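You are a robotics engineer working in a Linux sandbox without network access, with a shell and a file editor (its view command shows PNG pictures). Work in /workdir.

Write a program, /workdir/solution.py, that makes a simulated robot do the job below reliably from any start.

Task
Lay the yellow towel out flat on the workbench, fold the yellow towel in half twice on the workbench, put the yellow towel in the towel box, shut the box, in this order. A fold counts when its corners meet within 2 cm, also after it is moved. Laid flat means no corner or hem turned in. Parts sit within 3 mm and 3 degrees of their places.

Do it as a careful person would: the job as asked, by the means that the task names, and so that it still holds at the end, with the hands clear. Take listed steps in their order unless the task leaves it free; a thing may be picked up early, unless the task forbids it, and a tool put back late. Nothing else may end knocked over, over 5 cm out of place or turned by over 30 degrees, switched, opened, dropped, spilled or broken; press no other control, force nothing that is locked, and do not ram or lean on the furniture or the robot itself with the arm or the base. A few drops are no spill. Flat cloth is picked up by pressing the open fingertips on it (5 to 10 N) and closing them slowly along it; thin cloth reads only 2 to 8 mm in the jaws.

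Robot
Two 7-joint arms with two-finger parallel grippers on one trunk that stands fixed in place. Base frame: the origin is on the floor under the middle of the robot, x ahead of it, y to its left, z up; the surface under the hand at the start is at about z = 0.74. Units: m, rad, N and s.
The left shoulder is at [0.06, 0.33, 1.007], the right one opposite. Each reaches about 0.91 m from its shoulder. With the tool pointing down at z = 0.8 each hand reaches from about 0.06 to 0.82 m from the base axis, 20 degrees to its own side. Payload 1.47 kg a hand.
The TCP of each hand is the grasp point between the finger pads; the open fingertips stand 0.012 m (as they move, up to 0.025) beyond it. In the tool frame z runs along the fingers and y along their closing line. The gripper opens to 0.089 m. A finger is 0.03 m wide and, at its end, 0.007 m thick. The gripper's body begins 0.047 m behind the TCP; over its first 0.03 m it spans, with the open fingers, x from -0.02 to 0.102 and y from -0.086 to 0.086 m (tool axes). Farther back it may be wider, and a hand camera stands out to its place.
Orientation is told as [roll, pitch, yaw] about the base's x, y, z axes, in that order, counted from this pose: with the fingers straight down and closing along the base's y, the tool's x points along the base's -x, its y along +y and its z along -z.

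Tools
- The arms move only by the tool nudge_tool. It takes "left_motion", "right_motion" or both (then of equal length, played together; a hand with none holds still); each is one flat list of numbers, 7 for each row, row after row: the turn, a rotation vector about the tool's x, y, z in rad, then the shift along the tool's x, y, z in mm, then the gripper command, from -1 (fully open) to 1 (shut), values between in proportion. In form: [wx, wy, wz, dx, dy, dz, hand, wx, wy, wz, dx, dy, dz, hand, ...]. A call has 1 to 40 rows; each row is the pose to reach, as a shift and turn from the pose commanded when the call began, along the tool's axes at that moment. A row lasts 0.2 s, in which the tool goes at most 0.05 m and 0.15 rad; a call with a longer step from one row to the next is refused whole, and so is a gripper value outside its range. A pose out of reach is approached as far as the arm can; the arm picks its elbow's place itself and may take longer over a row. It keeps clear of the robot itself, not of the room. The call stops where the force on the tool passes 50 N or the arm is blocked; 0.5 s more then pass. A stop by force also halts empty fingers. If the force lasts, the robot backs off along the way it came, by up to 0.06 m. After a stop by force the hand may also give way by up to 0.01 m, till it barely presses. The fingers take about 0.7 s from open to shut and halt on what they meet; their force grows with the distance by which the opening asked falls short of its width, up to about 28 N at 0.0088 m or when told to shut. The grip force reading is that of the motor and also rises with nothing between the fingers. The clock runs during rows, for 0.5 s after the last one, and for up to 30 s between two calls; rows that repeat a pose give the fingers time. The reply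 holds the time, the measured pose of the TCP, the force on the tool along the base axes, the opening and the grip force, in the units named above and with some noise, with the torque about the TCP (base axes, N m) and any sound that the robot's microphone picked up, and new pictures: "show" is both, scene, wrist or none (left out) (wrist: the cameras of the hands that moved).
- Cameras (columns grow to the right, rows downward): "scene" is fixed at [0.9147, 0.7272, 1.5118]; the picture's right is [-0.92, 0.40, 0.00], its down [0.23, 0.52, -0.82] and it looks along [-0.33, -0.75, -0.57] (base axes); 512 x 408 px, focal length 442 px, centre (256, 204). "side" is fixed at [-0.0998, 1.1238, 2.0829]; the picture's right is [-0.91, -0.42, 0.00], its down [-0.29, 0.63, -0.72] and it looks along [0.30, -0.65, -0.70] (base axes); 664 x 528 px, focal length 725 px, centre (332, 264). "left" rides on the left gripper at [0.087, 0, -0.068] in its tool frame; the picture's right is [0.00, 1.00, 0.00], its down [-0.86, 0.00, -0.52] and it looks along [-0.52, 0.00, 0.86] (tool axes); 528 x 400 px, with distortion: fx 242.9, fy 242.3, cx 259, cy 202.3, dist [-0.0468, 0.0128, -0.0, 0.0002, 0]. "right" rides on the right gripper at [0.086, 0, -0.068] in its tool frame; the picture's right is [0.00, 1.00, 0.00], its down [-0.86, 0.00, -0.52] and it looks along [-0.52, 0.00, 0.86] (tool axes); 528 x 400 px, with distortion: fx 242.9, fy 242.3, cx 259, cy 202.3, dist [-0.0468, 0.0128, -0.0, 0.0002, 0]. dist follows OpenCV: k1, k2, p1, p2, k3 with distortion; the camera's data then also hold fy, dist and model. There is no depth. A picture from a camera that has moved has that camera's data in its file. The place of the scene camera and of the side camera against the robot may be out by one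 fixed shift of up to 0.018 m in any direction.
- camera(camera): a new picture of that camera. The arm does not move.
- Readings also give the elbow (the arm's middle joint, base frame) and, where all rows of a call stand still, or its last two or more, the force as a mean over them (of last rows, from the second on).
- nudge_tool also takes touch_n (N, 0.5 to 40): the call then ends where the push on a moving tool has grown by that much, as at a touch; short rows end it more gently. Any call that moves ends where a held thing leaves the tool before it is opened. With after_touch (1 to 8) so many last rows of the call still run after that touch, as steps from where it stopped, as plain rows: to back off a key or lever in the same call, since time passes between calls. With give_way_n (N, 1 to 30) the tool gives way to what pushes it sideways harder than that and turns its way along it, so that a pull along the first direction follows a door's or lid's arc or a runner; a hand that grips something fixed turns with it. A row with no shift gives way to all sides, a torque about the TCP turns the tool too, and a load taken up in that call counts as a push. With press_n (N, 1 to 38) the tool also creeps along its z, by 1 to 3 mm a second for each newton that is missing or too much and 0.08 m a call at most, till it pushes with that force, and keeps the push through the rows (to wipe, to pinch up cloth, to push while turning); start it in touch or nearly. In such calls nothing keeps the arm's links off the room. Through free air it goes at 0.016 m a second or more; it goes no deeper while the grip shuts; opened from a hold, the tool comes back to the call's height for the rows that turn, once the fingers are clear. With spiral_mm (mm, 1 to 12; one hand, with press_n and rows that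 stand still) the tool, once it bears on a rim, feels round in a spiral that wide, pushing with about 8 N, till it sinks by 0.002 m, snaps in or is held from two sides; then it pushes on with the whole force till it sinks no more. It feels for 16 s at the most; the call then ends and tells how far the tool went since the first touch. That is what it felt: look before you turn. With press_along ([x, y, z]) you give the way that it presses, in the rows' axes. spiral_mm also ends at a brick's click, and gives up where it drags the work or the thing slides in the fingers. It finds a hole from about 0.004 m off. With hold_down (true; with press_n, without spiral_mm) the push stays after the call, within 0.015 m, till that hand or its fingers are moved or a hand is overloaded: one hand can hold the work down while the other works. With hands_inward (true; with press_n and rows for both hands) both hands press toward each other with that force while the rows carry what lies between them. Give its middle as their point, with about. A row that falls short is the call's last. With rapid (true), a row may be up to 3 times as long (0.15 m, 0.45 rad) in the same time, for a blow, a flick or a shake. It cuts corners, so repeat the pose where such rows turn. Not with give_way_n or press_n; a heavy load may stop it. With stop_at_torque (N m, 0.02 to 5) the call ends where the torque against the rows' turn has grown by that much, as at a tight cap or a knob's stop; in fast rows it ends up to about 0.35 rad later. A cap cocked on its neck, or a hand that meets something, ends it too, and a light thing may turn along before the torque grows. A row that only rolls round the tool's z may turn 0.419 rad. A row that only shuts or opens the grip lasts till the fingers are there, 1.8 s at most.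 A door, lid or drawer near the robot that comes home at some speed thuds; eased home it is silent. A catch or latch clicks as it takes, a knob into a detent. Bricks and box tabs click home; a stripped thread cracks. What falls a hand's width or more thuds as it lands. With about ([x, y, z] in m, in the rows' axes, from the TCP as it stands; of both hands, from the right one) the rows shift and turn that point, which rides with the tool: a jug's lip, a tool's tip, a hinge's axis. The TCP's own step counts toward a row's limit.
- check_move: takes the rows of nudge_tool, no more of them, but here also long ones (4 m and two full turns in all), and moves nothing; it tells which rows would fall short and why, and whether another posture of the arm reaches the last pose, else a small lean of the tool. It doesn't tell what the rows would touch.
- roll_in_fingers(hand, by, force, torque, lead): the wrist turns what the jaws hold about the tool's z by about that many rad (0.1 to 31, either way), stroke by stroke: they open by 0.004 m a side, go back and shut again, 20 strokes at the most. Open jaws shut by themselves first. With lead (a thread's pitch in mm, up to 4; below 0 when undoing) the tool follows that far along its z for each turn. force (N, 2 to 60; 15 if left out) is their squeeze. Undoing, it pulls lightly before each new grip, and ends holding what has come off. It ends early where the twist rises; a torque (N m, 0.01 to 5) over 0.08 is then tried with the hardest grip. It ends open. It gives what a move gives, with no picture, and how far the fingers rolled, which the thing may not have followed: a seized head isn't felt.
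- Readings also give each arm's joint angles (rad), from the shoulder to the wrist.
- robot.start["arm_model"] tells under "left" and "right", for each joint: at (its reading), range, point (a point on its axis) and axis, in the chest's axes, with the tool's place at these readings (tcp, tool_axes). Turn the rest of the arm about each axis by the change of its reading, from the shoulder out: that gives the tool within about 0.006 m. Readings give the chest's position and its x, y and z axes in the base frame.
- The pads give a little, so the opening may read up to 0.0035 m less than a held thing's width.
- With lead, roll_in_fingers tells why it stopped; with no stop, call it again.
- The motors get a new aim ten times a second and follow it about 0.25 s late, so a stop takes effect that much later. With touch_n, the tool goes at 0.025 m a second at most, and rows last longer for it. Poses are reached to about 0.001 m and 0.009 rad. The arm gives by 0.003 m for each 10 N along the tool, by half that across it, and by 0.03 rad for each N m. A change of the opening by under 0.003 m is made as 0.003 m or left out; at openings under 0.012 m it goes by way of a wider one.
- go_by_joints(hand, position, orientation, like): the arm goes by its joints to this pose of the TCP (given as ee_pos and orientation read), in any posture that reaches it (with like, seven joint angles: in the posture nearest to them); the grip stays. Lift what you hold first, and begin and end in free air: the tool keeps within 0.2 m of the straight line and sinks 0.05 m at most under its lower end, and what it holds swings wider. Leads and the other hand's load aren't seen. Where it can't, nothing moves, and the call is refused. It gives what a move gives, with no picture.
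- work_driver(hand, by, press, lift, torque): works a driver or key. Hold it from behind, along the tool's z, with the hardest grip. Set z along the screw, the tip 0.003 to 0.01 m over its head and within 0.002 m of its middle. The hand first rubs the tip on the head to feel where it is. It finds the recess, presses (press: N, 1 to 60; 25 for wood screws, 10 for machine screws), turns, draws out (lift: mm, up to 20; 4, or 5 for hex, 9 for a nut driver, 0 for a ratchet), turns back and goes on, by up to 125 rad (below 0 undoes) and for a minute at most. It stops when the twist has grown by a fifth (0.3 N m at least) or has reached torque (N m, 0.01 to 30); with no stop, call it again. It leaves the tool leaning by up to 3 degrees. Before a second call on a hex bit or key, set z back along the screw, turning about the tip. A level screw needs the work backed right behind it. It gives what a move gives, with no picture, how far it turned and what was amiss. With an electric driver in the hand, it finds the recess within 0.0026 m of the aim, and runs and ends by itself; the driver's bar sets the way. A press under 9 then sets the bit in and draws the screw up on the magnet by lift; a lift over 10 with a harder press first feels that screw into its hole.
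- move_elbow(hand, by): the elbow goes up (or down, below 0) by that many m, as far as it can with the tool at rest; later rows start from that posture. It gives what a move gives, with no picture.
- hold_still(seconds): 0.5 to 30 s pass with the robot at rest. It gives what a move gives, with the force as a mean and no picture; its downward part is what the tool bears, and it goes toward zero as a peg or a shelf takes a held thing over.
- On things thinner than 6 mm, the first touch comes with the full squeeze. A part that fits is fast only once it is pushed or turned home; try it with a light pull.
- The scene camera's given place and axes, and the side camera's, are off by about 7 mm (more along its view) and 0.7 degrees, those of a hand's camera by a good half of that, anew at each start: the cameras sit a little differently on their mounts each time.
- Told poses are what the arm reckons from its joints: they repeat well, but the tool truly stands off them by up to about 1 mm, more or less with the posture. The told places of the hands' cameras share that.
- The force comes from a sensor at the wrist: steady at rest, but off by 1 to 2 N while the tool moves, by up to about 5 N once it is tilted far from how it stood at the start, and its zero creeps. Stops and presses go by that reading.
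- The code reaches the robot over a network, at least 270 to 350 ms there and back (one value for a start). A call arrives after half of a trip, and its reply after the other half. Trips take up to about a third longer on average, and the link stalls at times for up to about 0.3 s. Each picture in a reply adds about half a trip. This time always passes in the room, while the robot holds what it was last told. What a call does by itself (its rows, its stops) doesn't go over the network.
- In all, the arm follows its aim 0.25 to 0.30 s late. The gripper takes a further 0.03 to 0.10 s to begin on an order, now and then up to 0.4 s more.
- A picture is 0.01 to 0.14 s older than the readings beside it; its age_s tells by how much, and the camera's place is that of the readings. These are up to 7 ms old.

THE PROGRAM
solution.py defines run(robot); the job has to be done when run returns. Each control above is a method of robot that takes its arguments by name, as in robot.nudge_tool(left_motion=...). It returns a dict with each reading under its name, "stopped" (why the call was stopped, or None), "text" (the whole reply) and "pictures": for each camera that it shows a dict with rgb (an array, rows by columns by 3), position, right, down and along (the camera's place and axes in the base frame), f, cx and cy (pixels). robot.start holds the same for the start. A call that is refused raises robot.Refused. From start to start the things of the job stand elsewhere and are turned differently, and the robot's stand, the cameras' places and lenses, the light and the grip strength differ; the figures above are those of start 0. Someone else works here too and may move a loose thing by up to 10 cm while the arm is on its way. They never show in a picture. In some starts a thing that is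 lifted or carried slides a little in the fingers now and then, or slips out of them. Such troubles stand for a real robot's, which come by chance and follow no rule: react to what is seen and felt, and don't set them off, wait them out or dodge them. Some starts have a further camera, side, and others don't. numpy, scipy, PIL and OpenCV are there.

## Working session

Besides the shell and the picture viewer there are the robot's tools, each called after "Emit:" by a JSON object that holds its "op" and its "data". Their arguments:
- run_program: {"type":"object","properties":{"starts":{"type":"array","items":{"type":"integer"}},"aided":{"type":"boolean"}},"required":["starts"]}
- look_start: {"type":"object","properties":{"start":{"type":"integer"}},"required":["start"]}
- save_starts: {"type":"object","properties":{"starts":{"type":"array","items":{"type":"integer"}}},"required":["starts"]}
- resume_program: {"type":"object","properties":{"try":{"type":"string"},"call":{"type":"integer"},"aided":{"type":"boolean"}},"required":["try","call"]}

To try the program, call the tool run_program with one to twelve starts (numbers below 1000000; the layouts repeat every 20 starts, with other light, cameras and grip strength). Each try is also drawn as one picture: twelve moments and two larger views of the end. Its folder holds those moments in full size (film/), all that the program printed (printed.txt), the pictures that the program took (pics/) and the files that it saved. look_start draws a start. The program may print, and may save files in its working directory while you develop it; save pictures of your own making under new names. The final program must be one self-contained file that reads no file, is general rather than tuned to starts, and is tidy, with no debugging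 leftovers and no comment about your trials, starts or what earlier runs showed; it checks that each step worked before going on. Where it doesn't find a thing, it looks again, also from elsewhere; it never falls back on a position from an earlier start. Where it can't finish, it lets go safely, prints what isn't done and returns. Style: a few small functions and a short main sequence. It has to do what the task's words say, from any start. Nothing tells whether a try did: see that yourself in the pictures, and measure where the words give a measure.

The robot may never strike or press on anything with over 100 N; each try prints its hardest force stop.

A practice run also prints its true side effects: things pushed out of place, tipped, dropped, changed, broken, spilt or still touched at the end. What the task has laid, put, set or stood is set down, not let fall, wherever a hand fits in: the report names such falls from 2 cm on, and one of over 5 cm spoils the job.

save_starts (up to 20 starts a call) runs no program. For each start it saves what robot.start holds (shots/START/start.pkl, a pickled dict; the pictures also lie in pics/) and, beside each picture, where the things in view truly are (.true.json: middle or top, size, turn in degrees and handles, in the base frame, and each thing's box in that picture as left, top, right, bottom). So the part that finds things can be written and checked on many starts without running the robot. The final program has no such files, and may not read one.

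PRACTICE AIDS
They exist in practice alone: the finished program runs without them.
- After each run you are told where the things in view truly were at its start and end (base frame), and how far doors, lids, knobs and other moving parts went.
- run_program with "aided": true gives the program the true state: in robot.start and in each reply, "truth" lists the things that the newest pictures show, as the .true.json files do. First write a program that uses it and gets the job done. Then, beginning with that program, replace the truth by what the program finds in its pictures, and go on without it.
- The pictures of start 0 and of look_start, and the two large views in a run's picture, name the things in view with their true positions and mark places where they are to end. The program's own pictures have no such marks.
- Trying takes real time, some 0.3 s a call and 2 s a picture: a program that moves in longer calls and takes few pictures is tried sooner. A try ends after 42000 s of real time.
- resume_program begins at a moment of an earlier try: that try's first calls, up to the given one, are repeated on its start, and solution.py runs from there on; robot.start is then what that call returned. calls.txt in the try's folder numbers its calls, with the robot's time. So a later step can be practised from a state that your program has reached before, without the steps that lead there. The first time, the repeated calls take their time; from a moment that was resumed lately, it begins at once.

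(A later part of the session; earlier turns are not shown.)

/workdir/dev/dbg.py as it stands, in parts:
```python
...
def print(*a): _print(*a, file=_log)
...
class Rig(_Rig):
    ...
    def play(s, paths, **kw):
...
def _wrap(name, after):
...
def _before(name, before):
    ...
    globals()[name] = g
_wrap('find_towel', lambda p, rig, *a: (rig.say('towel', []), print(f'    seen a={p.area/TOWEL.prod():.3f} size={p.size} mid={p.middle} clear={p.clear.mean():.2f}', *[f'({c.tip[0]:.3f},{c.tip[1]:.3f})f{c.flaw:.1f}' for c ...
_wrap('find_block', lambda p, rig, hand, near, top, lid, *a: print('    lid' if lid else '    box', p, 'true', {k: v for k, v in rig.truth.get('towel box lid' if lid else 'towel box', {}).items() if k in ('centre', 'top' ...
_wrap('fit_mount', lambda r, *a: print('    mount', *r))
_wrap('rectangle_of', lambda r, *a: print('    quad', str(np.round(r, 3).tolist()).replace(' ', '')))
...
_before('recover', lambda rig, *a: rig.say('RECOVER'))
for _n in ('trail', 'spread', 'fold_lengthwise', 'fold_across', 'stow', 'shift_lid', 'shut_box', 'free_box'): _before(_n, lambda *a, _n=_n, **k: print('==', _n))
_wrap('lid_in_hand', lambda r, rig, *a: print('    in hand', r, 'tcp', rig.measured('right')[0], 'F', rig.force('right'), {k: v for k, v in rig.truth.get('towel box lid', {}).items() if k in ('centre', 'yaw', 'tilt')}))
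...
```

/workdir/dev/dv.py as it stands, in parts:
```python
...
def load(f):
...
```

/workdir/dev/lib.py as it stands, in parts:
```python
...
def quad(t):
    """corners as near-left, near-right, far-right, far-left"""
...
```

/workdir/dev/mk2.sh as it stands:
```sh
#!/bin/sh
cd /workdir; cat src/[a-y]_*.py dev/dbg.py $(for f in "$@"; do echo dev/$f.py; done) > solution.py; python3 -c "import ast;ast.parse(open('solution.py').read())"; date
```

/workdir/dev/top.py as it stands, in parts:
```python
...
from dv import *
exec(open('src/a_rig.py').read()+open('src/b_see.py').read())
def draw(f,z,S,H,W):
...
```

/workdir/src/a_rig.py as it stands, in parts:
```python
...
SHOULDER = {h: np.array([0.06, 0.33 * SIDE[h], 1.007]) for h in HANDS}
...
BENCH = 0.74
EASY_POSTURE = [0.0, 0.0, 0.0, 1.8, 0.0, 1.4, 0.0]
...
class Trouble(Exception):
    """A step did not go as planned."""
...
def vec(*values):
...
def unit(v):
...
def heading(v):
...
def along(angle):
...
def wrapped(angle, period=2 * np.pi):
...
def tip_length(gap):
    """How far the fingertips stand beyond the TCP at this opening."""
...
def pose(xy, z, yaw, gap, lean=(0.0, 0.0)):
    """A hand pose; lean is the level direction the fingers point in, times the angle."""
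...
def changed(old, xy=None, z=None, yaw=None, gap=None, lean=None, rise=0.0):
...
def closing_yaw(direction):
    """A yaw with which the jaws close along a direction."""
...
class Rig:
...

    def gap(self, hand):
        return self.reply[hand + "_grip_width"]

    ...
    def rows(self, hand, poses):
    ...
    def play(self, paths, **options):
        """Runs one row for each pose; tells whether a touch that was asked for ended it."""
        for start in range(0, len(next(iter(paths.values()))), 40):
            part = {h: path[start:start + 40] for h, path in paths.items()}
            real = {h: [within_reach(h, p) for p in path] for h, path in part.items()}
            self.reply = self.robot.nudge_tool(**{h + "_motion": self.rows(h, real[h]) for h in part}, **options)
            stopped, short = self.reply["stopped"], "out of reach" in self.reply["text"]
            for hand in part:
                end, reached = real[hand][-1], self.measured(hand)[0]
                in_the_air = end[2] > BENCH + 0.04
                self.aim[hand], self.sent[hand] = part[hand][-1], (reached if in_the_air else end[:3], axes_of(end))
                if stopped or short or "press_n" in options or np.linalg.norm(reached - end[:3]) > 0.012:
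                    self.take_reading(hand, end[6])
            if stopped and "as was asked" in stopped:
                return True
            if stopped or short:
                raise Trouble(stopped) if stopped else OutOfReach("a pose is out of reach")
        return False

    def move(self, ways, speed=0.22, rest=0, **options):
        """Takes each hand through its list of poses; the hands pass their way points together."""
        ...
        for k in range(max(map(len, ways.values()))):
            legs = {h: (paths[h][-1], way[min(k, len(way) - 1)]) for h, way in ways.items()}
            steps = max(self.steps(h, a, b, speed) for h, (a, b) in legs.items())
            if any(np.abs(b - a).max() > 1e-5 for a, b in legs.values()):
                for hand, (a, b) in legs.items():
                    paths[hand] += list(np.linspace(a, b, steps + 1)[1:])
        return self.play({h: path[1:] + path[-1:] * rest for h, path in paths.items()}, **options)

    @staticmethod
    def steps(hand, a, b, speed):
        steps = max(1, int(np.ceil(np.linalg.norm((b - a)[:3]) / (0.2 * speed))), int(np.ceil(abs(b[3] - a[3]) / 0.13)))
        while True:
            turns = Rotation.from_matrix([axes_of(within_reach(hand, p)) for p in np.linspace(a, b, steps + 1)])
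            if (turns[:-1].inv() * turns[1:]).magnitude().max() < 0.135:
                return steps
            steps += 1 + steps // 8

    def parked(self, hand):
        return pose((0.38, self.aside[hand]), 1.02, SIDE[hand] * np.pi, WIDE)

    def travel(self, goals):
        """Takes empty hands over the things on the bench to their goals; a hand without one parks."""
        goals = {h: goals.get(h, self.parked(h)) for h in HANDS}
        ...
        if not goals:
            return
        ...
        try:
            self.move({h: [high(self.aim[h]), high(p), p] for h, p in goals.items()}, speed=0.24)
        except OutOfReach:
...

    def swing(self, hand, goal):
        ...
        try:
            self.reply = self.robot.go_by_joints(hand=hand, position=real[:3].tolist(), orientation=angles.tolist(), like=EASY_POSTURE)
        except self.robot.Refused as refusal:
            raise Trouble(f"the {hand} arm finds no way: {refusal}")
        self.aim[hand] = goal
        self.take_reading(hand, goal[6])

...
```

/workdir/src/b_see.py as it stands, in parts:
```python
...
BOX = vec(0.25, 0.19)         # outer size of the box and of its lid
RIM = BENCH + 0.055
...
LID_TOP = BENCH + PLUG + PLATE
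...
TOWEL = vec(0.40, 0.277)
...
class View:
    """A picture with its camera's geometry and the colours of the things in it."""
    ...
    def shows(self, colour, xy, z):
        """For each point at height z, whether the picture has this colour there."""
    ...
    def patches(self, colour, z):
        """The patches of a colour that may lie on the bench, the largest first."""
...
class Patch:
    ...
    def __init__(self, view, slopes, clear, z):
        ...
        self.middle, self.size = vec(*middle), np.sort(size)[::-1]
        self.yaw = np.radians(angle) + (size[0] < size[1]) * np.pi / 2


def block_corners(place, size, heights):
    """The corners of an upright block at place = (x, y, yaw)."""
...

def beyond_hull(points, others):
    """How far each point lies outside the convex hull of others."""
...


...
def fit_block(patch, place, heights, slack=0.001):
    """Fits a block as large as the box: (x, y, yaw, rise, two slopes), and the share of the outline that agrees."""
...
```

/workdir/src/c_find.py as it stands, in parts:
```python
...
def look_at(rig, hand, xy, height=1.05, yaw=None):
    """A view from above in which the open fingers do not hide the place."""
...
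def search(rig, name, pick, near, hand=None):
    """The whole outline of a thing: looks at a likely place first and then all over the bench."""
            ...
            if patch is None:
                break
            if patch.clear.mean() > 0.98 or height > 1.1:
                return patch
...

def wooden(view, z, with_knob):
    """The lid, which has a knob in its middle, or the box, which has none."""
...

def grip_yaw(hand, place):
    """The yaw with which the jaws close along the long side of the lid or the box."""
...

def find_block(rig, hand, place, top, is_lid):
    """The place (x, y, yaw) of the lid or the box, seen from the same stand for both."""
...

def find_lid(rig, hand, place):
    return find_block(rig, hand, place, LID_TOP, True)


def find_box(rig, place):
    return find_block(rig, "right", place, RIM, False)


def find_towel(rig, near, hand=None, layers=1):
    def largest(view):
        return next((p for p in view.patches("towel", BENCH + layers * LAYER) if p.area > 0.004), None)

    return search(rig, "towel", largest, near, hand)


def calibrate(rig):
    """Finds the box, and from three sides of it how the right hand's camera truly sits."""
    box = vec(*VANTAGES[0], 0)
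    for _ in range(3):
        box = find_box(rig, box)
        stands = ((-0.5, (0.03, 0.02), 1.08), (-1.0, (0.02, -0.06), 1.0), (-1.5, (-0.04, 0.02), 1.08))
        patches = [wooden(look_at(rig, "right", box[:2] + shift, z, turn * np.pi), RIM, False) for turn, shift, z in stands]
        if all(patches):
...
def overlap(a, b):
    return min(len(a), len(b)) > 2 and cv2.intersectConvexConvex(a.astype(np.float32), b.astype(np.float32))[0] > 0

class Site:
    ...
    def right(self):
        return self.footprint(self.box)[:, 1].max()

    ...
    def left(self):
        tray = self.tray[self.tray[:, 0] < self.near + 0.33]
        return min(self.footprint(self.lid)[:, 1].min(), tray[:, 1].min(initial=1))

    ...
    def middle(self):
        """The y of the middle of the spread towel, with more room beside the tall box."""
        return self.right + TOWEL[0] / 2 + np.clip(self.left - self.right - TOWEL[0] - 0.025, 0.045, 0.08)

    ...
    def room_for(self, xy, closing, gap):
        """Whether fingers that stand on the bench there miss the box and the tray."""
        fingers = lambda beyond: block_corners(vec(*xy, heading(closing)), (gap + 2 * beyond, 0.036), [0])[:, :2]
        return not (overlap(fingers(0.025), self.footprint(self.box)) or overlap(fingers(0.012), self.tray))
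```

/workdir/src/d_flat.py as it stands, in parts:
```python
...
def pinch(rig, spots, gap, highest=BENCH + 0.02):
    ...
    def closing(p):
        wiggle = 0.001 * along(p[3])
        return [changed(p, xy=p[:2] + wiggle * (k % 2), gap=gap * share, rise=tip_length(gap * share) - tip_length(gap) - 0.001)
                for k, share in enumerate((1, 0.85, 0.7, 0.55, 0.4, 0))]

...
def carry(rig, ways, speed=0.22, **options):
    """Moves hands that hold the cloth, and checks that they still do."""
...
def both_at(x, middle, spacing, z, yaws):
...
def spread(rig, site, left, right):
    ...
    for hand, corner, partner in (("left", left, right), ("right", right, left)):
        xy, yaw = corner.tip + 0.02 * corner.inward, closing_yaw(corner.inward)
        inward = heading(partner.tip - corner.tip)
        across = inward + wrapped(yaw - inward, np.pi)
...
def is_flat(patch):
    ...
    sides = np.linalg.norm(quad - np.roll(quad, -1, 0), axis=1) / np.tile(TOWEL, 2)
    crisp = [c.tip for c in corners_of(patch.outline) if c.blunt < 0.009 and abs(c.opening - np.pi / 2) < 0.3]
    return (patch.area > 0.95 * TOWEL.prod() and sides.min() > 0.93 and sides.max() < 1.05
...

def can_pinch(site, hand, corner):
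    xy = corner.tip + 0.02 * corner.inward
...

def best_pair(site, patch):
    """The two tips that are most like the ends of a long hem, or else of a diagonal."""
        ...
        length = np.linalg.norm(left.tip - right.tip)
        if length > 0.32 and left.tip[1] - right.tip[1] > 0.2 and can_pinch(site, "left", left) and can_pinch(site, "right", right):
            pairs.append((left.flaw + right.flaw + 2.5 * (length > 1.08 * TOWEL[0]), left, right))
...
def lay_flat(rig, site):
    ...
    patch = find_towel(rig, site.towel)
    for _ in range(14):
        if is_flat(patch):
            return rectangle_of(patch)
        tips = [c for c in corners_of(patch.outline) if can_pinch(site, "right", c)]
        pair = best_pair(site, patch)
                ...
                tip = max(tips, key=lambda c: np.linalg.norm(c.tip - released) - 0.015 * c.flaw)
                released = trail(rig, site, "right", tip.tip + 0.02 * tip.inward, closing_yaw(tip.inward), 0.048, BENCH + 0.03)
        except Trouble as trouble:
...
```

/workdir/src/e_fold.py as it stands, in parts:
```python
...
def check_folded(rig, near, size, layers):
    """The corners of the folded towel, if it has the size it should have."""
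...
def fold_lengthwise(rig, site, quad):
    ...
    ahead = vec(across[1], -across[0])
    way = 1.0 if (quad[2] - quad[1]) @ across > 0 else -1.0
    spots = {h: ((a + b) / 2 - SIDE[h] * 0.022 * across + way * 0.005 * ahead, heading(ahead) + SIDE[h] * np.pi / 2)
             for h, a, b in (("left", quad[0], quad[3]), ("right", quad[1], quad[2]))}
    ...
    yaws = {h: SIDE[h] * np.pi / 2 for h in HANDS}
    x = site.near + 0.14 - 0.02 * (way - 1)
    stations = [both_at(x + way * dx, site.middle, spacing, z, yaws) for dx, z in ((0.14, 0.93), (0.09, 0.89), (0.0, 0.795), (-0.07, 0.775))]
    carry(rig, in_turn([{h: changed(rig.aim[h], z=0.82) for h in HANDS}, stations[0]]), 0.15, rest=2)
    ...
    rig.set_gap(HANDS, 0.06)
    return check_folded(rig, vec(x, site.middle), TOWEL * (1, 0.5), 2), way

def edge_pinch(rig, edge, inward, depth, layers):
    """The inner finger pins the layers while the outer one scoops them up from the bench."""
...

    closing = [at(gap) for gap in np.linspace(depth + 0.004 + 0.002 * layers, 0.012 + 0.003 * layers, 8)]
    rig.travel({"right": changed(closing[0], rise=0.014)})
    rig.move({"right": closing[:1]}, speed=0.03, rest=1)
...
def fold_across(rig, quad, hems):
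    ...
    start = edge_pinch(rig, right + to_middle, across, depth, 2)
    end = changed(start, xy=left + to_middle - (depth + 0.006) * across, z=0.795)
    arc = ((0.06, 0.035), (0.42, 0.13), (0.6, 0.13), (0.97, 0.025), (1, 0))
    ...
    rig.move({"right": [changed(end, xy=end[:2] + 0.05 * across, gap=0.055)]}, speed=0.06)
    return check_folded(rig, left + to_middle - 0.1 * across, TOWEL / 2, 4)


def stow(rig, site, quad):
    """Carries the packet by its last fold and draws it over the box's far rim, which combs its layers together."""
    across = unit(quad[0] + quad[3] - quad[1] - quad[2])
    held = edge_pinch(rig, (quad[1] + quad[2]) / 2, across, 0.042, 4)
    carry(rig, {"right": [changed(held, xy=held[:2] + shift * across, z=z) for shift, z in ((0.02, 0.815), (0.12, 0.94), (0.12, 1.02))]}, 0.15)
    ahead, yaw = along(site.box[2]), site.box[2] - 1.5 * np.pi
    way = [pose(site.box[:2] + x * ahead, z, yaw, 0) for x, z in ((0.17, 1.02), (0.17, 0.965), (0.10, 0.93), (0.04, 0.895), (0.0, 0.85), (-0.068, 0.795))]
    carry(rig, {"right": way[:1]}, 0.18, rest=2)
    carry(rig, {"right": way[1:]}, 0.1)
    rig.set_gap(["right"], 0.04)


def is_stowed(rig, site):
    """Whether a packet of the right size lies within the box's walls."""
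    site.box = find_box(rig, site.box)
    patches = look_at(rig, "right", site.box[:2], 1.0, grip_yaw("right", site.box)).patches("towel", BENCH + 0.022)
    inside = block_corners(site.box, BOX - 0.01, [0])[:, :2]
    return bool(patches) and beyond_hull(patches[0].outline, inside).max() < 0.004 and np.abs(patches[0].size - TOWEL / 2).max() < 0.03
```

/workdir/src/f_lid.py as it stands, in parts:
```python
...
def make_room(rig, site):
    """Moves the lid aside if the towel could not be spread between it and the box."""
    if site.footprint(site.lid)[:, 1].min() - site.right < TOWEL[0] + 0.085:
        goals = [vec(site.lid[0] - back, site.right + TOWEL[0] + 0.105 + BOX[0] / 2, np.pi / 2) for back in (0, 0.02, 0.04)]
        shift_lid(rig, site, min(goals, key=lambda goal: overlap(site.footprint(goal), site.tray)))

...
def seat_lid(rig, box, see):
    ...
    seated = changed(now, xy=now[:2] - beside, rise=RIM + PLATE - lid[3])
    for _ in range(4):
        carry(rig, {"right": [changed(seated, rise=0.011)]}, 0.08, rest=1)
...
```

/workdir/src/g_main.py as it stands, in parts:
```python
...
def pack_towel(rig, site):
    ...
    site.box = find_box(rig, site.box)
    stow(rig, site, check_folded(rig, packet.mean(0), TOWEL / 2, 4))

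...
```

View /workdir/v/m.png

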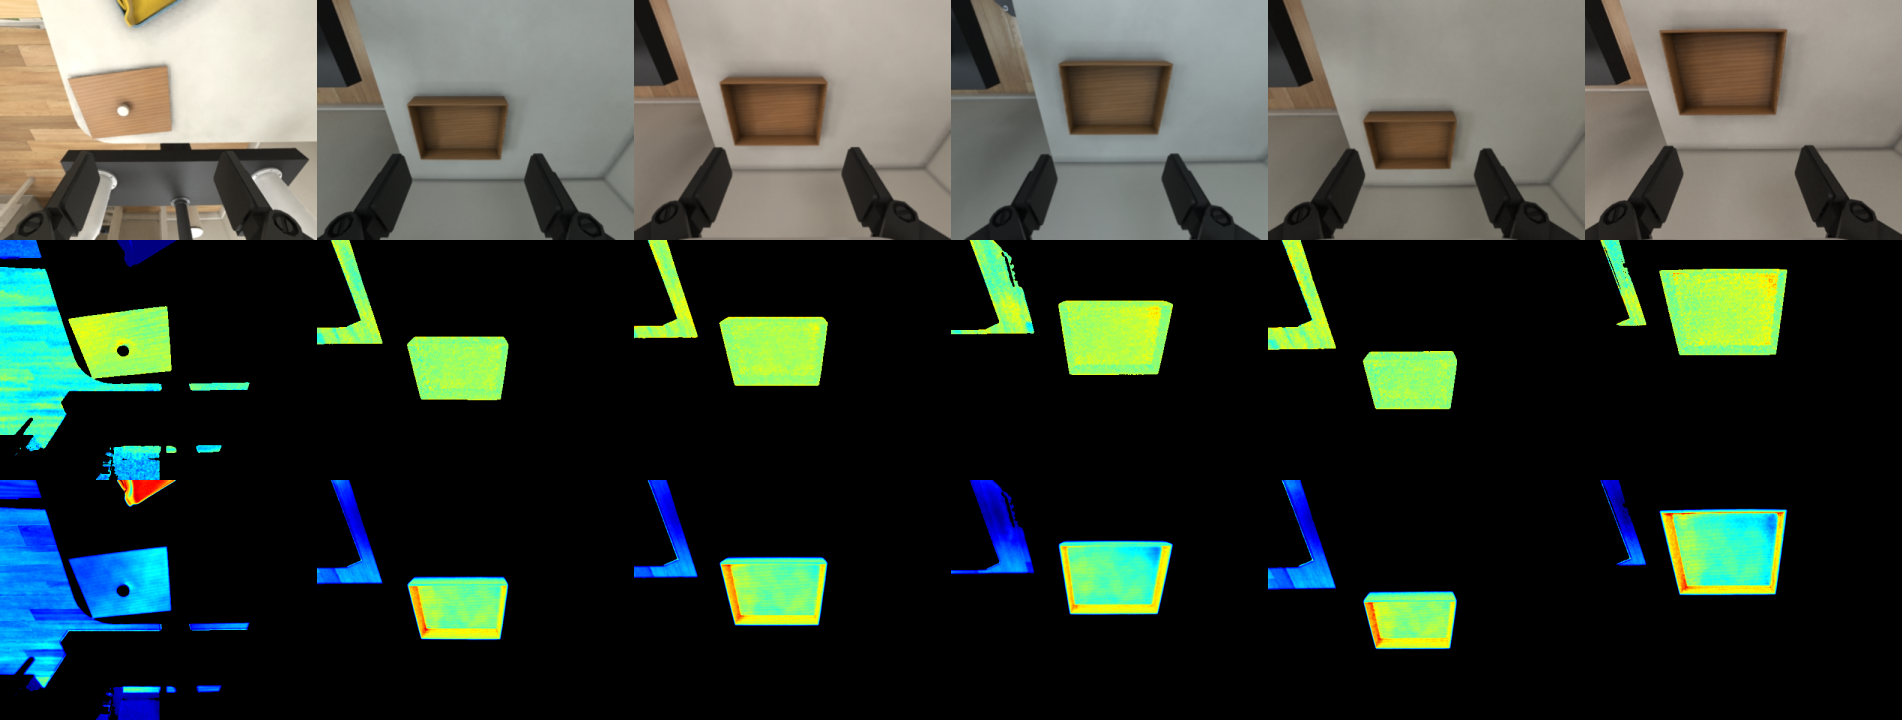

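```bash
cd /workdir && cp -r src src_bak_ctx5 && python3 - <<'EOF'
def edit(f, *pairs):
    s=open(f).read()
    for a,b in pairs:
        assert s.count(a)==1,(f,a,s.count(a))
        s=s.replace(a,b)
    open(f,'w').write(s)
def between(f,a,b):
    s=open(f).read(); return s[s.index(a):s.index(b) if b else None]

edit('src/a_rig.py',
('''            self.reply = self.robot.nudge_tool(**{h + "_motion": self.rows(h, real[h]) for h in part}, **options)
''','''            self.call("nudge_tool", **{h + "_motion": self.rows(h, real[h]) for h in part}, **options)
'''),
('''    def gap(self, hand):''','''    def call(self, control, **arguments):
        try:
            self.reply = getattr(self.robot, control)(**arguments)
        except self.robot.Refused as refusal:
            raise Trouble(str(refusal))

    def gap(self, hand):'''),
("np.linalg.norm(reached - end[:3]) > 0.012","np.linalg.norm(reached - end[:3]) > 0.0055"),
(", speed=0.24)",")"),
(between('src/a_rig.py',"        try:\n            self.reply = self.robot.go_by_joints","        self.aim[hand] = goal"),
 '''        self.call("go_by_joints", hand=hand, position=real[:3].tolist(), orientation=angles.tolist(), like=EASY_POSTURE)
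'''))

edit('src/b_see.py',
("        self.yaw = np.radians(angle) + (size[0] < size[1]) * np.pi / 2\n","        self.yaw = np.radians(angle) + (size[0] < size[1]) * np.pi / 2\n        self.whole = clear.mean() > 0.98\n"),
('''def beyond_hull(points, others):''','''def footprint(place, size=BOX):
    return block_corners(place, size, [0])[:, :2].astype(np.float32)


def box_in(view):
    """The wooden patch that is as large as the box and has no knob."""
    knobs = view.knobs(RIM)
    for patch in view.patches("wood", RIM):
        if 0.5 < patch.area / BOX.prod() < 1.6 and patch.size[0] < 0.34 and all(np.linalg.norm(k - patch.middle) > 0.08 for k in knobs):
            return patch


Lid = namedtuple("Lid", "middle yaw whole")


def lid_in(view):
    """Of the rectangles around a knob, the one whose border best parts wood from the rest."""
    def wood_on(place, margin):
        corners = footprint(place, BOX + 2 * margin)
        return view.shows("wood", np.vstack(np.linspace(corners, np.roll(corners, 1, 0), 30)), LID_TOP).mean()

    places = [vec(*knob, yaw) for knob in view.knobs(LID_TOP + 0.017) for yaw in np.arange(-np.pi / 2, np.pi / 2, 0.02)]
    contrasts = [np.mean([wood_on(place, -margin) - wood_on(place, margin) for margin in (0.003, 0.006, 0.012)]) for place in places]
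    if max(contrasts, default=0) > 0.35:
        place = places[np.argmax(contrasts)]
        return Lid(place[:2], place[2], True)


def beyond_hull(points, others):'''))

edit('src/c_find.py',
("            if patch.clear.mean() > 0.98 or height > 1.1:","            if patch.whole or height > 1.1:"),
(between('src/c_find.py',"def wooden(","def grip_yaw"),""),
(between('src/c_find.py',"def find_block(","def find_towel"),'''def find_lid(rig, hand, place):
    """The lid's place (x, y, yaw), seen from right above it."""
    for _ in range(4):
        lid = lid_in(look_at(rig, hand, place[:2], LID_TOP + 0.26, grip_yaw(hand, place))) or search(rig, "lid", lid_in, place[:2])
        moved, place = np.linalg.norm(lid.middle - place[:2]), vec(*lid.middle, lid.yaw)
        if moved < 0.03:
            return place
    raise Trouble("the lid is not clearly seen")


def find_box(rig, place):
    """The box's place (x, y, yaw), seen from right above it."""
    for _ in range(4):
        patch = box_in(look_at(rig, "right", place[:2], RIM + 0.26, grip_yaw("right", place))) or search(rig, "box", box_in, place[:2])
        seen, share = fit_block(patch, vec(*patch.middle, patch.yaw), (BENCH, RIM))
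        moved, place = np.linalg.norm(seen[:2] - place[:2]), vec(*seen[:2], wrapped(seen[2], np.pi))
        if share > 0.85 and moved < 0.03 and patch.clear.mean() > 0.8:
            return place
    raise Trouble("the box is not clearly seen")


'''),
('wooden(look_at(rig, "right", box[:2] + shift, z, turn * np.pi), RIM, False)','box_in(look_at(rig, "right", box[:2] + shift, z, turn * np.pi))'),
('''    @staticmethod
    def footprint(place):
        return block_corners(place, BOX, [0])[:, :2].astype(np.float32)

''',''),
("self.footprint(self.box)[:, 1].max()","footprint(self.box)[:, 1].max()"),
("self.footprint(self.lid)[:, 1].min()","footprint(self.lid)[:, 1].min()"),
("block_corners(vec(*xy, heading(closing)), (gap + 2 * beyond, 0.036), [0])[:, :2]","footprint(vec(*xy, heading(closing)), (gap + 2 * beyond, 0.036))"),
("self.footprint(self.box)) or","footprint(self.box)) or"),
("self.left - self.right - TOWEL[0] - 0.025, 0.045, 0.08)","self.left - self.right - TOWEL[0] - 0.03, 0.05, 0.085)"),
("cv2.intersectConvexConvex(a.astype(np.float32), b.astype(np.float32))","cv2.intersectConvexConvex(a, b)"))

edit('src/d_flat.py',
("tip_length(gap * share) - tip_length(gap) - 0.001)","tip_length(gap * share) - tip_length(gap) - 0.0025)"),
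("enumerate((1, 0.85, 0.7, 0.55, 0.4, 0))","enumerate((1, 1, 0.85, 0.7, 0.55, 0.4, 0))"),
("        xy, yaw = corner.tip + 0.02 * corner.inward, closing_yaw(corner.inward)\n","        xy, yaw = corner_grip(site, hand, corner)\n"),
("abs(c.opening - np.pi / 2) < 0.3]","abs(c.opening - np.pi / 2) < 0.38]"),
(between('src/d_flat.py',"def can_pinch(","def best_pair"),'''def corner_grip(site, hand, corner):
    """Where and with what yaw a hand can pinch a corner, if it can."""
    xy = corner.tip + 0.02 * corner.inward
    if np.linalg.norm(xy - SHOULDER[hand][:2]) < 0.755 and xy[0] > 0.26:
        for turn in (0, 0.4, -0.4, 0.8, -0.8, 1.2, -1.2):
            closing = along(heading(corner.inward) + turn)
            if site.room_for(xy, closing, 0.048):
                return xy, closing_yaw(closing)


'''),
('can_pinch(site, "left", left) and can_pinch(site, "right", right)','corner_grip(site, "left", left) and corner_grip(site, "right", right)'),
('if can_pinch(site, "right", c)]','if corner_grip(site, "right", c)]'),
('tip.tip + 0.02 * tip.inward, closing_yaw(tip.inward), 0.048','*corner_grip(site, "right", tip), 0.048'),
("for _ in range(14):","for _ in range(20):"))

edit('src/e_fold.py',
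("way = 1.0 if (quad[2] - quad[1]) @ across > 0 else -1.0","way = 1.0 if (quad[2] + quad[3] - quad[0] - quad[1]) @ across > 0 else -1.0"),
("way * 0.005 * ahead","way * 0.008 * ahead"),
("    x = site.near + 0.14 - 0.02 * (way - 1)\n","    x, y = site.near + 0.14 - 0.02 * (way - 1), site.right + TOWEL[0] / 2 + 0.06\n"),
("both_at(x + way * dx, site.middle,","both_at(x + way * dx, y,"),
("vec(x, site.middle), TOWEL","vec(x, y), TOWEL"),
("depth + 0.004 + 0.002 * layers, 0.012 + 0.003 * layers","depth + 0.007, 0.011 + 0.0037 * layers"),
("rise=0.014","rise=0.006 * layers"),
("(depth + 0.006) * across, z=0.795","(depth + 0.004) * across + 0.04 * to_middle, z=0.795"),
("    return check_folded(rig, left + to_middle - 0.1 * across, TOWEL / 2, 4)","    return left + to_middle - TOWEL[0] / 4 * across"),
(between('src/e_fold.py',"def stow(","def is_stowed"),'''def stow(rig, site, quad):
    """Carries the packet by its open end, which keeps the corners together, and lays it taut in the box."""
    across = unit(quad[0] + quad[3] - quad[1] - quad[2])
    held = edge_pinch(rig, (quad[0] + quad[3]) / 2, -across, 0.05, 4)
    lift = ((0.02, 0.82), (0.12, 0.94), (0.12, 1.02))
    carry(rig, {"right": [changed(held, xy=held[:2] - shift * across, z=z) for shift, z in lift]}, 0.15)
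    at = lambda x, z, gap=0: pose(site.box[:2] + (x + gap / 2) * along(site.box[2]), z, site.box[2] - 1.5 * np.pi, gap)
    carry(rig, {"right": [at(-0.092, 1.02)]}, 0.18, rest=2)
    carry(rig, {"right": [at(*point) for point in ((-0.092, 0.935), (-0.04, 0.90), (0.015, 0.845), (0.048, 0.80), (0.05, 0.785))]}, 0.1)
    rig.play({"right": [at(0.044, 0.785, gap) for gap in np.linspace(0.012, 0.052, 7)]})
    rig.move({"right": [at(0.044, 0.835, 0.052)]}, speed=0.06)


'''),
("block_corners(site.box, BOX - 0.01, [0])[:, :2]","footprint(site.box, BOX - 0.01)"))

edit('src/f_lid.py',
("site.footprint(site.lid)[:, 1].min() - site.right < TOWEL[0] + 0.085","footprint(site.lid)[:, 1].min() - site.right < TOWEL[0] + 0.10"),
("TOWEL[0] + 0.105 + BOX[0] / 2","TOWEL[0] + 0.12 + BOX[0] / 2"),
("site.footprint(goal)","footprint(goal)"))

edit('src/g_main.py',
("check_folded(rig, packet.mean(0), TOWEL / 2, 4)","check_folded(rig, packet, TOWEL / 2, 4)"),
("for _ in range(4):","for _ in range(8):"))

edit('dev/dbg.py',
(between('dev/dbg.py',"_wrap('find_block'","_wrap('fit_mount'"),
"""for _n, _t in (('find_lid', 'towel box lid'), ('find_box', 'towel box')):
    _wrap(_n, lambda p, rig, *a, _n=_n, _t=_t: print('   ', _n[5:], p, 'true', {k: v for k, v in rig.truth.get(_t, {}).items() if k in ('centre', 'top', 'yaw', 'tilt')}))
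def _which(rig, xy):
    t = rig.truth.get('yellow towel')
    if not t: return ''
    d = np.linalg.norm(np.array(t['own_corners'])[:, :2] - xy, axis=1); return f'c{np.argmin(d)}@{1000*d.min():.0f}'
_before('spread', lambda rig, site, l, r: print('== spread', *[f'({c.tip[0]:.2f},{c.tip[1]:.2f})f{c.flaw:.1f} {_which(rig, c.tip)}' for c in (l, r)], f'len {np.linalg.norm(l.tip - r.tip):.3f}'))
_before('trail', lambda rig, site, hand, xy, yaw, gap, *a: print('== trail', hand, 'heap' if gap > .05 else 'tip', np.round(xy, 2), _which(rig, xy)))
"""),
("for _n in ('trail', 'spread', 'fold_lengthwise'","for _n in ('fold_lengthwise'"),
("*[f'({c.tip[0]:.3f},{c.tip[1]:.3f})f{c.flaw:.1f}' for c","*[f'({c.tip[0]:.3f},{c.tip[1]:.3f})f{c.flaw:.1f}{_which(rig, c.tip)}' for c"))
EOF
cat > dev/t10.py <<'EOF'
import sys,time; sys.path.insert(0,'/workdir/dev')
from dv import *
exec(''.join(open(f).read() for f in sorted(glob.glob('src/[a-c]_*.py'))))
np.set_printoptions(precision=4,suppress=True,linewidth=200)
for d in sys.argv[1:]:
    out=[]
    for f in sorted(glob.glob(d+'/pics/*_left.png')+glob.glob(d+'/pics/*_right.png')):
        v=View(load(f)); t=time.time(); l=lid_in(v); t=time.time()-t; b=box_in(v)
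        out.append(os.path.basename(f)[:5]+(f'({l.middle[0]*1000:.0f},{l.middle[1]*1000:.0f},{np.degrees(l.yaw):.0f})' if l else '-')+('B' if b else ''))
    print(d,' '.join(out),round(t,2))
EOF
python3 dev/t10.py runs/017_start4 runs/017_start12; grep "    lid" runs/017_start4/log.txt runs/017_start12/log.txt | cut -c1-170 | sed 's/runs.017_//; s/.log.txt//'
```

```text
runs/017_start4 000_l(417,116,-82) 000_r(410,118,-82)B 003_r-B 005_r-B 007_r-B 010_r-B 012_r-B 015_r(424,115,-80)B 018_l(422,110,-81) 020_l(422,112,-82) 023_l(418,112,-81) 025_l(421,112,-81) 033_l(384,199,-83) 036_l(385,198,-83) 038_l(383,197,-83) 041_r(388,198,-82)B 043_r- 046_l- 048_r-B 051_r-B 053_l(384,198,-83) 056_l(384,199,-84) 058_l(383,197,-83) 061_r(387,197,-83)B 063_r- 066_l- 068_r-B 071_r-B 073_l(384,199,-83) 076_l(384,198,-84) 078_l(383,197,-83) 081_r(388,199,-82)B 083_r- 086_l- 088_r-B 091_r-B 0.0
runs/017_start12 000_l(475,203,84)B 000_r(476,203,82)B 003_r-B 005_r-B 008_r-B 010_r-B 013_r(465,197,83)B 015_l(465,193,84) 018_l(465,193,84) 020_l(472,191,83) 023_l(465,193,84) 033_l(465,236,-90) 036_l- 038_l(473,237,88) 050_r(464,241,-90)B 052_r(464,242,90) 063_r(464,241,-90)B 078_r(469,229,-89)B 092_r(470,228,-90)B 106_r(470,229,90)B 117_r(470,229,90)B 126_r(471,230,90) 128_r-B 131_r(470,230,-90) 141_r-B 144_r-B 146_l(472,224,89) 154_r-B 156_r-B 158_r-B 160_l(478,131,-90) 163_l(478,130,-90) 172_l(490,-81,89) 174_r-B 176_r(488,-78,-90) 183_r-B 185_r-B 187_r-B 189_r(555,-125,-90) 191_r(554,-125,-90) 196_r- 199_r-B 203_r-B 0.0
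start4:    lid [ 0.4259  0.1128 -1.4136] true {'centre': [0.42, 0.114, 0.757], 'yaw': 9.0, 'tilt': 0}
start4:    lid [ 0.4256  0.1127 -1.4139] true {'centre': [0.42, 0.114, 0.757], 'yaw': 9.0, 'tilt': 0}
start12:    lid [0.4638 0.1936 1.4432] true {'centre': [0.471, 0.198, 0.757], 'yaw': -7.0, 'tilt': 0}
start12:    lid [0.4639 0.1933 1.4439] true {'centre': [0.471, 0.198, 0.757], 'yaw': -7.0, 'tilt': 0}
start12:    lid [0.464  0.2357 1.5664] true {'centre': [0.471, 0.241, 0.757], 'yaw': 0.0, 'tilt': 0}
start12:    lid [ 0.4705  0.224  -1.5705] true {'centre': [0.476, 0.229, 0.757], 'yaw': 0.0, 'tilt': 0}
start12:    lid [ 0.4765  0.1293 -1.5691] true {'centre': [0.483, 0.134, 0.757], 'yaw': 0.0, 'tilt': 0}
start12:    lid [ 0.4882 -0.0818 -1.5707] true {'centre': [0.494, -0.077, 0.757], 'yaw': 0.0, 'tilt': 0}
start12:    lid [ 0.4959 -0.0759  1.5666] true {'centre': [0.494, -0.077, 0.757], 'yaw': 0.0, 'tilt': 0}
start12:    lid [ 0.5622 -0.1226  1.5691] true {'centre': [0.561, -0.124, 0.757], 'yaw': 0.0, 'tilt': 0}
```

```bash
cd /workdir
dev/mk2.sh; python3 - <<'EOF'
import ast,builtins
src=open('/workdir/solution.py').read(); t=ast.parse(src)
defined=set(dir(builtins))
for n in ast.walk(t):
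    if isinstance(n,(ast.FunctionDef,ast.ClassDef)): defined.add(n.name)
    elif isinstance(n,ast.Name) and isinstance(n.ctx,ast.Store): defined.add(n.id)
    elif isinstance(n,ast.arg): defined.add(n.arg)
    elif isinstance(n,ast.alias): defined.add(n.asname or n.name)
    elif isinstance(n,ast.ExceptHandler) and n.name: defined.add(n.name)
print({n.id for n in ast.walk(t) if isinstance(n,ast.Name) and n.id not in defined})
EOF
```

```text
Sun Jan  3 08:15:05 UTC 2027
set()
```

Emit:
{"op": "run_program", "data": {"starts": [0,1,2,4,5,6,7,8,10,13,14,16], "aided": true}}

```text
start 0: the program ran to its end; ended at 412 s after 155 calls; force stops 0; side effects: none; picture: runs/025_start0/film.png
truly, at the start (base frame, m): yellow towel middle [0.739, 0.195, 0.762], its own corners [[0.768, 0.141, 0.76], [0.842, 0.264, 0.796], [0.641, 0.281, 0.776], [0.644, 0.102, 0.747]], 32% lying open; workbench top [0.647, -0.245, 0.74], turned -90.0 degrees; towel box top [0.467, -0.585, 0.745], turned -90.0 degrees; towel box lid middle [0.425, 0.177, 0.757], turned -1.0 degrees; drip tray middle [0.74, 0.192, 0.754], turned -89.0 degrees
truly, at the end (base frame, m): yellow towel middle [0.458, -0.581, 0.758], its own corners [[0.536, -0.651, 0.765], [0.554, -0.628, 0.765], [0.557, -0.655, 0.748], [0.556, -0.643, 0.748]], 28% lying open; workbench top [0.647, -0.245, 0.74], turned -90.0 degrees; towel box lid middle [0.468, -0.585, 0.805], turned 90.0 degrees; towel box middle [0.467, -0.585, 0.767], turned -90.0 degrees

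start 1: the program ran to its end; ended at 353 s after 156 calls; force stops 0; side effects: none; picture: runs/025_start1/film.png
truly, at the start (base frame, m): yellow towel middle [0.69, 0.242, 0.762], its own corners [[0.717, 0.187, 0.76], [0.795, 0.307, 0.796], [0.594, 0.331, 0.776], [0.592, 0.151, 0.747]], 33% lying open; workbench top [0.597, -0.195, 0.74], turned -90.0 degrees; towel box top [0.417, -0.535, 0.745], turned -90.0 degrees; towel box lid middle [0.366, 0.204, 0.757], turned 8.0 degrees; drip tray middle [0.69, 0.238, 0.754], turned -90.0 degrees; towel box middle [0.417, -0.535, 0.767], turned -90.0 degrees
truly, at the end (base frame, m): yellow towel middle [0.404, -0.525, 0.762], its own corners [[0.496, -0.604, 0.76], [0.505, -0.567, 0.767], [0.51, -0.608, 0.748], [0.403, -0.539, 0.749]], 25% lying open; workbench top [0.597, -0.195, 0.74], turned -90.0 degrees; towel box top [0.417, -0.535, 0.745], turned -90.0 degrees; towel box lid middle [0.417, -0.535, 0.805], turned 90.0 degrees; towel box middle [0.417, -0.535, 0.767], turned -90.0 degrees

start 2: the program ran to its end; ended at 926 s after 332 calls; force stops 0; side effects: none; picture: runs/025_start2/film.png
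truly, at the start (base frame, m): yellow towel middle [0.661, 0.245, 0.762], its own corners [[0.702, 0.2, 0.76], [0.741, 0.339, 0.796], [0.543, 0.301, 0.776], [0.594, 0.129, 0.747]], 32% lying open; workbench top [0.597, -0.195, 0.74], turned -90.0 degrees; towel box top [0.417, -0.535, 0.745], turned -90.0 degrees; towel box lid middle [0.359, 0.148, 0.757], turned -172.0 degrees; drip tray middle [0.662, 0.242, 0.754], turned -73.0 degrees
truly, at the end (base frame, m): yellow towel middle [0.414, -0.536, 0.758], its own corners [[0.492, -0.603, 0.765], [0.514, -0.569, 0.763], [0.516, -0.602, 0.753], [0.513, -0.6, 0.748]], 26% lying open; workbench top [0.597, -0.195, 0.74], turned -90.0 degrees; towel box top [0.417, -0.535, 0.745], turned -90.0 degrees; towel box lid middle [0.417, -0.535, 0.805], turned -90.0 degrees; towel box middle [0.417, -0.535, 0.767], turned -90.0 degrees

start 4: the program ran to its end; ended at 302 s after 120 calls; force stops 0; side effects: none; picture: runs/025_start4/film.png
truly, at the start (base frame, m): yellow towel middle [0.7, 0.128, 0.762], its own corners [[0.749, 0.092, 0.76], [0.762, 0.235, 0.796], [0.574, 0.162, 0.776], [0.656, 0.002, 0.747]], 32% lying open; workbench top [0.647, -0.245, 0.74], turned -90.0 degrees; towel box top [0.467, -0.585, 0.745], turned -90.0 degrees; towel box lid middle [0.42, 0.114, 0.757], turned 9.0 degrees; drip tray middle [0.702, 0.125, 0.754], turned -63.0 degrees
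truly, at the end (base frame, m): yellow towel middle [0.463, -0.578, 0.758], its own corners [[0.52, -0.652, 0.776], [0.559, -0.616, 0.77], [0.564, -0.647, 0.754], [0.57, -0.647, 0.748]], 28% lying open; workbench top [0.647, -0.245, 0.74], turned -90.0 degrees; towel box top [0.467, -0.585, 0.745], turned -90.0 degrees; towel box lid middle [0.468, -0.585, 0.805], turned 90.0 degrees; towel box middle [0.467, -0.585, 0.767], turned -90.0 degrees

start 5: the program ran to its end; ended at 1500 s after 557 calls; force stops 0; side effects: none; picture: runs/025_start5/film.png
truly, at the start (base frame, m): yellow towel middle [0.726, 0.276, 0.762], its own corners [[0.768, 0.231, 0.76], [0.808, 0.369, 0.796], [0.609, 0.333, 0.776], [0.658, 0.161, 0.747]], 32% lying open; workbench top [0.647, -0.095, 0.74], turned -90.0 degrees; towel box top [0.467, -0.435, 0.745], turned -90.0 degrees; towel box lid middle [0.413, 0.275, 0.757], turned 170.0 degrees; drip tray middle [0.727, 0.273, 0.754], turned -74.0 degrees; towel box middle [0.467, -0.435, 0.767], turned -90.0 degrees
truly, at the end (base frame, m): yellow towel middle [0.458, -0.421, 0.761], its own corners [[0.537, -0.501, 0.76], [0.554, -0.467, 0.76], [0.559, -0.504, 0.748], [0.48, -0.389, 0.747]], 26% lying open; workbench top [0.647, -0.095, 0.74], turned -90.0 degrees; towel box top [0.467, -0.435, 0.745], turned -90.0 degrees; towel box lid middle [0.467, -0.436, 0.805], turned -90.0 degrees; towel box middle [0.467, -0.435, 0.767], turned -90.0 degrees

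start 6: the program crashed; ended at 864 s after 315 calls; force stops 0; side effects: blot towel is still touched; picture: runs/025_start6/film.png
truly, at the start (base frame, m): yellow towel middle [0.733, 0.271, 0.762], its own corners [[0.734, 0.21, 0.76], [0.856, 0.287, 0.796], [0.683, 0.392, 0.776], [0.606, 0.23, 0.747]], 32% lying open; workbench top [0.647, -0.145, 0.74], turned -90.0 degrees; towel box top [0.467, -0.485, 0.745], turned -90.0 degrees; towel box lid middle [0.395, 0.24, 0.757], turned -172.0 degrees; towel box middle [0.467, -0.485, 0.767], turned -90.0 degrees; drip tray middle [0.732, 0.268, 0.754], turned -115.0 degrees
truly, at the end (base frame, m): yellow towel middle [0.441, -0.108, 0.743], its own corners [[0.582, -0.315, 0.75], [0.306, -0.302, 0.746], [0.309, 0.082, 0.756], [0.577, 0.08, 0.744]], 100% lying open; workbench top [0.647, -0.145, 0.74], turned -90.0 degrees; towel box top [0.467, -0.485, 0.745], turned -90.0 degrees; towel box lid middle [0.374, 0.24, 0.757], turned 179.0 degrees; towel box middle [0.467, -0.485, 0.767], turned -90.0 degrees; drip tray middle [0.732, 0.268, 0.754], turned -115.0 degrees
solution.py:135: RuntimeWarning: invalid value encountered in arccos
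  lean = level * np.arccos(-axes[2, 2]) / max(np.linalg.norm(level), 1e-9)
Traceback (most recent call last):
  File "solution.py", line 977, in run
    do_job(rig, Site(rig))
    ~~~~~~^^^^^^^^^^^^^^^^
  File "solution.py", line 965, in do_job
    pack_towel(rig, site)
    ~~~~~~~~~~^^^^^^^^^^^
  File "solution.py", line 952, in pack_towel
    strip, hems = fold_lengthwise(rig, site, flat)
                  ~~~~~~~~~~~~~~~^^^^^^^^^^^^^^^^^
  File "solution.py", line 1029, in g
    before(*a, **k); return f(*a, **k)
                            ~^^^^^^^^^
  File "solution.py", line 778, in fold_lengthwise
    pinch(rig, spots, 0.04)
    ~~~~~^^^^^^^^^^^^^^^^^^
  File "solution.py", line 1023, in g
    r = f(*a, **k); after(r, *a, **k); return r
  File "solution.py", line 613, in pinch
    rig.play({h: closing(rig.aim[h]) for h in spots})
    ~~~~~~~~^^^^^^^^^^^^^^^^^^^^^^^^^^^^^^^^^^^^^^^^^
  File "solution.py", line 995, in play
    try: return _Rig.play(s, paths, **kw)
                ~~~~~~~~~^^^^^^^^^^^^^^^^
  File "solution.py", line 152, in play
    real = {h: [within_reach(h, p) for p in path] for h, path in part.items()}
                ~~~~~~~~~~~~^^^^^^
  File "solution.py", line 85, in within_reach
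    if overreach(hand, p) <= 0:
       ~~~~~~~~~^^^^^^^^^
  File "solution.py", line 76, in overreach
    z = axes_of(p)[:, 2]
        ~~~~~~~^^^
  File "solution.py", line 70, in axes_of
    turn = Rotation.from_rotvec([p[5], -p[4], 0]) * Rotation.from_rotvec([0, 0, p[3]])
           ~~~~~~~~~~~~~~~~~~~~~~~~~~~~~~~~~~~~~~~^~~~~~~~~~~~~~~~~~~~~~~~~~~~~~~~~~~~
  File "scipy/spatial/transform/_rotation.pyx", line 2692, in scipy.spatial.transform._rotation.Rotation.__mul__
  File "scipy/spatial/transform/_rotation.pyx", line 870, in scipy.spatial.transform._rotation.Rotation.__init__
ValueError: Found zero norm quaternions in `quat`.

start 7: the program ran to its end; ended at 799 s after 313 calls; force stops 0; side effects: none; picture: runs/025_start7/film.png
truly, at the start (base frame, m): yellow towel middle [0.705, 0.293, 0.762], its own corners [[0.748, 0.25, 0.76], [0.782, 0.39, 0.796], [0.585, 0.345, 0.776], [0.642, 0.175, 0.747]], 32% lying open; workbench top [0.647, -0.145, 0.74], turned -90.0 degrees; towel box top [0.467, -0.485, 0.745], turned -90.0 degrees; towel box lid middle [0.405, 0.227, 0.757], turned -8.0 degrees; towel box middle [0.467, -0.485, 0.767], turned -90.0 degrees; drip tray middle [0.706, 0.29, 0.754], turned -71.0 degrees
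truly, at the end (base frame, m): yellow towel middle [0.467, -0.485, 0.758], its own corners [[0.547, -0.42, 0.765], [0.562, -0.42, 0.759], [0.566, -0.419, 0.753], [0.559, -0.419, 0.748]], 27% lying open; workbench top [0.647, -0.145, 0.74], turned -90.0 degrees; towel box lid middle [0.467, -0.486, 0.805], turned 90.0 degrees; towel box middle [0.467, -0.485, 0.767], turned -90.0 degrees

start 8: the program ran to its end; ended at 1860 s after 673 calls; force stops 0; side effects: none; picture: runs/025_start8/film.png
truly, at the start (base frame, m): yellow towel middle [0.658, 0.233, 0.762], its own corners [[0.687, 0.18, 0.76], [0.759, 0.304, 0.796], [0.557, 0.317, 0.776], [0.564, 0.138, 0.747]], 32% lying open; workbench top [0.597, -0.195, 0.74], turned -90.0 degrees; towel box top [0.417, -0.535, 0.745], turned -90.0 degrees; towel box lid middle [0.379, 0.177, 0.757], turned -2.0 degrees; drip tray middle [0.658, 0.23, 0.754], turned -87.0 degrees
truly, at the end (base frame, m): yellow towel middle [0.416, -0.531, 0.759], its own corners [[0.521, -0.464, 0.748], [0.513, -0.498, 0.748], [0.494, -0.461, 0.762], [0.51, -0.479, 0.755]], 27% lying open; workbench top [0.597, -0.195, 0.74], turned -90.0 degrees; towel box top [0.417, -0.535, 0.745], turned -90.0 degrees; towel box lid middle [0.416, -0.536, 0.805], turned 90.0 degrees; towel box middle [0.417, -0.535, 0.767], turned -90.0 degrees

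start 10: the program ran to its end; ended at 1501 s after 525 calls; force stops 0; side effects: none; picture: runs/025_start10/film.png
truly, at the start (base frame, m): yellow towel middle [0.705, 0.164, 0.762], its own corners [[0.698, 0.103, 0.76], [0.829, 0.163, 0.796], [0.672, 0.29, 0.776], [0.574, 0.14, 0.747]], 33% lying open; workbench top [0.697, -0.195, 0.74], turned -90.0 degrees; towel box top [0.517, -0.535, 0.745], turned -90.0 degrees; towel box lid middle [0.436, 0.186, 0.757], turned -2.0 degrees; drip tray middle [0.703, 0.161, 0.754], turned -123.0 degrees
truly, at the end (base frame, m): yellow towel middle [0.516, -0.541, 0.76], its own corners [[0.614, -0.466, 0.748], [0.579, -0.545, 0.763], [0.602, -0.467, 0.754], [0.62, -0.504, 0.753]], 28% lying open; workbench top [0.697, -0.195, 0.74], turned -90.0 degrees; towel box top [0.517, -0.535, 0.745], turned -90.0 degrees; towel box lid middle [0.517, -0.534, 0.805], turned 90.0 degrees; towel box middle [0.517, -0.535, 0.767], turned -90.0 degrees

start 13: the program ran to its end; ended at 980 s after 361 calls; force stops 0; side effects: none; picture: runs/025_start13/film.png
truly, at the start (base frame, m): yellow towel middle [0.692, 0.226, 0.762], its own corners [[0.713, 0.169, 0.76], [0.803, 0.28, 0.796], [0.606, 0.324, 0.776], [0.585, 0.146, 0.747]], 33% lying open; workbench top [0.597, -0.195, 0.74], turned -90.0 degrees; towel box top [0.417, -0.535, 0.745], turned -90.0 degrees; towel box lid middle [0.346, 0.171, 0.757], turned 175.0 degrees; towel box middle [0.417, -0.535, 0.767], turned -90.0 degrees
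truly, at the end (base frame, m): yellow towel middle [0.411, -0.543, 0.761], its own corners [[0.496, -0.475, 0.76], [0.466, -0.485, 0.748], [0.491, -0.46, 0.772], [0.511, -0.493, 0.755]], 27% lying open; workbench top [0.597, -0.195, 0.74], turned -90.0 degrees; towel box top [0.417, -0.535, 0.745], turned -90.0 degrees; towel box lid middle [0.419, -0.536, 0.805], turned -90.0 degrees; towel box middle [0.417, -0.535, 0.767], turned -90.0 degrees

start 14: the program ran to its end; ended at 1021 s after 375 calls; force stops 0; side effects: none; picture: runs/025_start14/film.png
truly, at the start (base frame, m): yellow towel middle [0.602, 0.137, 0.762], its own corners [[0.633, 0.084, 0.76], [0.702, 0.21, 0.796], [0.5, 0.218, 0.776], [0.511, 0.039, 0.747]], 32% lying open; workbench top [0.647, -0.245, 0.74], turned -90.0 degrees; towel box top [0.467, -0.585, 0.745], turned -90.0 degrees; towel box lid middle [0.377, 0.119, 0.757], turned -2.0 degrees; drip tray middle [0.603, 0.133, 0.754], turned -86.0 degrees
truly, at the end (base frame, m): yellow towel middle [0.454, -0.563, 0.762], its own corners [[0.561, -0.632, 0.748], [0.412, -0.618, 0.755], [0.542, -0.65, 0.752], [0.529, -0.588, 0.758]], 27% lying open; workbench top [0.647, -0.245, 0.74], turned -90.0 degrees; towel box top [0.467, -0.585, 0.745], turned -90.0 degrees; towel box lid middle [0.468, -0.586, 0.805], turned 90.0 degrees; towel box middle [0.467, -0.585, 0.767], turned -90.0 degrees

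start 16: the program ran to its end; ended at 1318 s after 467 calls; force stops 0; side effects: none; picture: runs/025_start16/film.png
truly, at the start (base frame, m): yellow towel middle [0.716, 0.22, 0.762], its own corners [[0.749, 0.169, 0.76], [0.811, 0.298, 0.796], [0.609, 0.296, 0.776], [0.63, 0.117, 0.747]], 32% lying open; workbench top [0.597, -0.195, 0.74], turned -90.0 degrees; towel box top [0.417, -0.535, 0.745], turned -90.0 degrees; towel box lid middle [0.37, 0.198, 0.757], turned 2.0 degrees; towel box middle [0.417, -0.535, 0.767], turned -90.0 degrees
truly, at the end (base frame, m): yellow towel middle [0.407, -0.547, 0.759], its own corners [[0.505, -0.466, 0.748], [0.369, -0.62, 0.752], [0.487, -0.46, 0.758], [0.517, -0.495, 0.752]], 29% lying open; workbench top [0.597, -0.195, 0.74], turned -90.0 degrees; towel box top [0.417, -0.535, 0.745], turned -90.0 degrees; towel box lid middle [0.417, -0.536, 0.805], turned 90.0 degrees; towel box middle [0.417, -0.535, 0.767], turned -90.0 degrees
```

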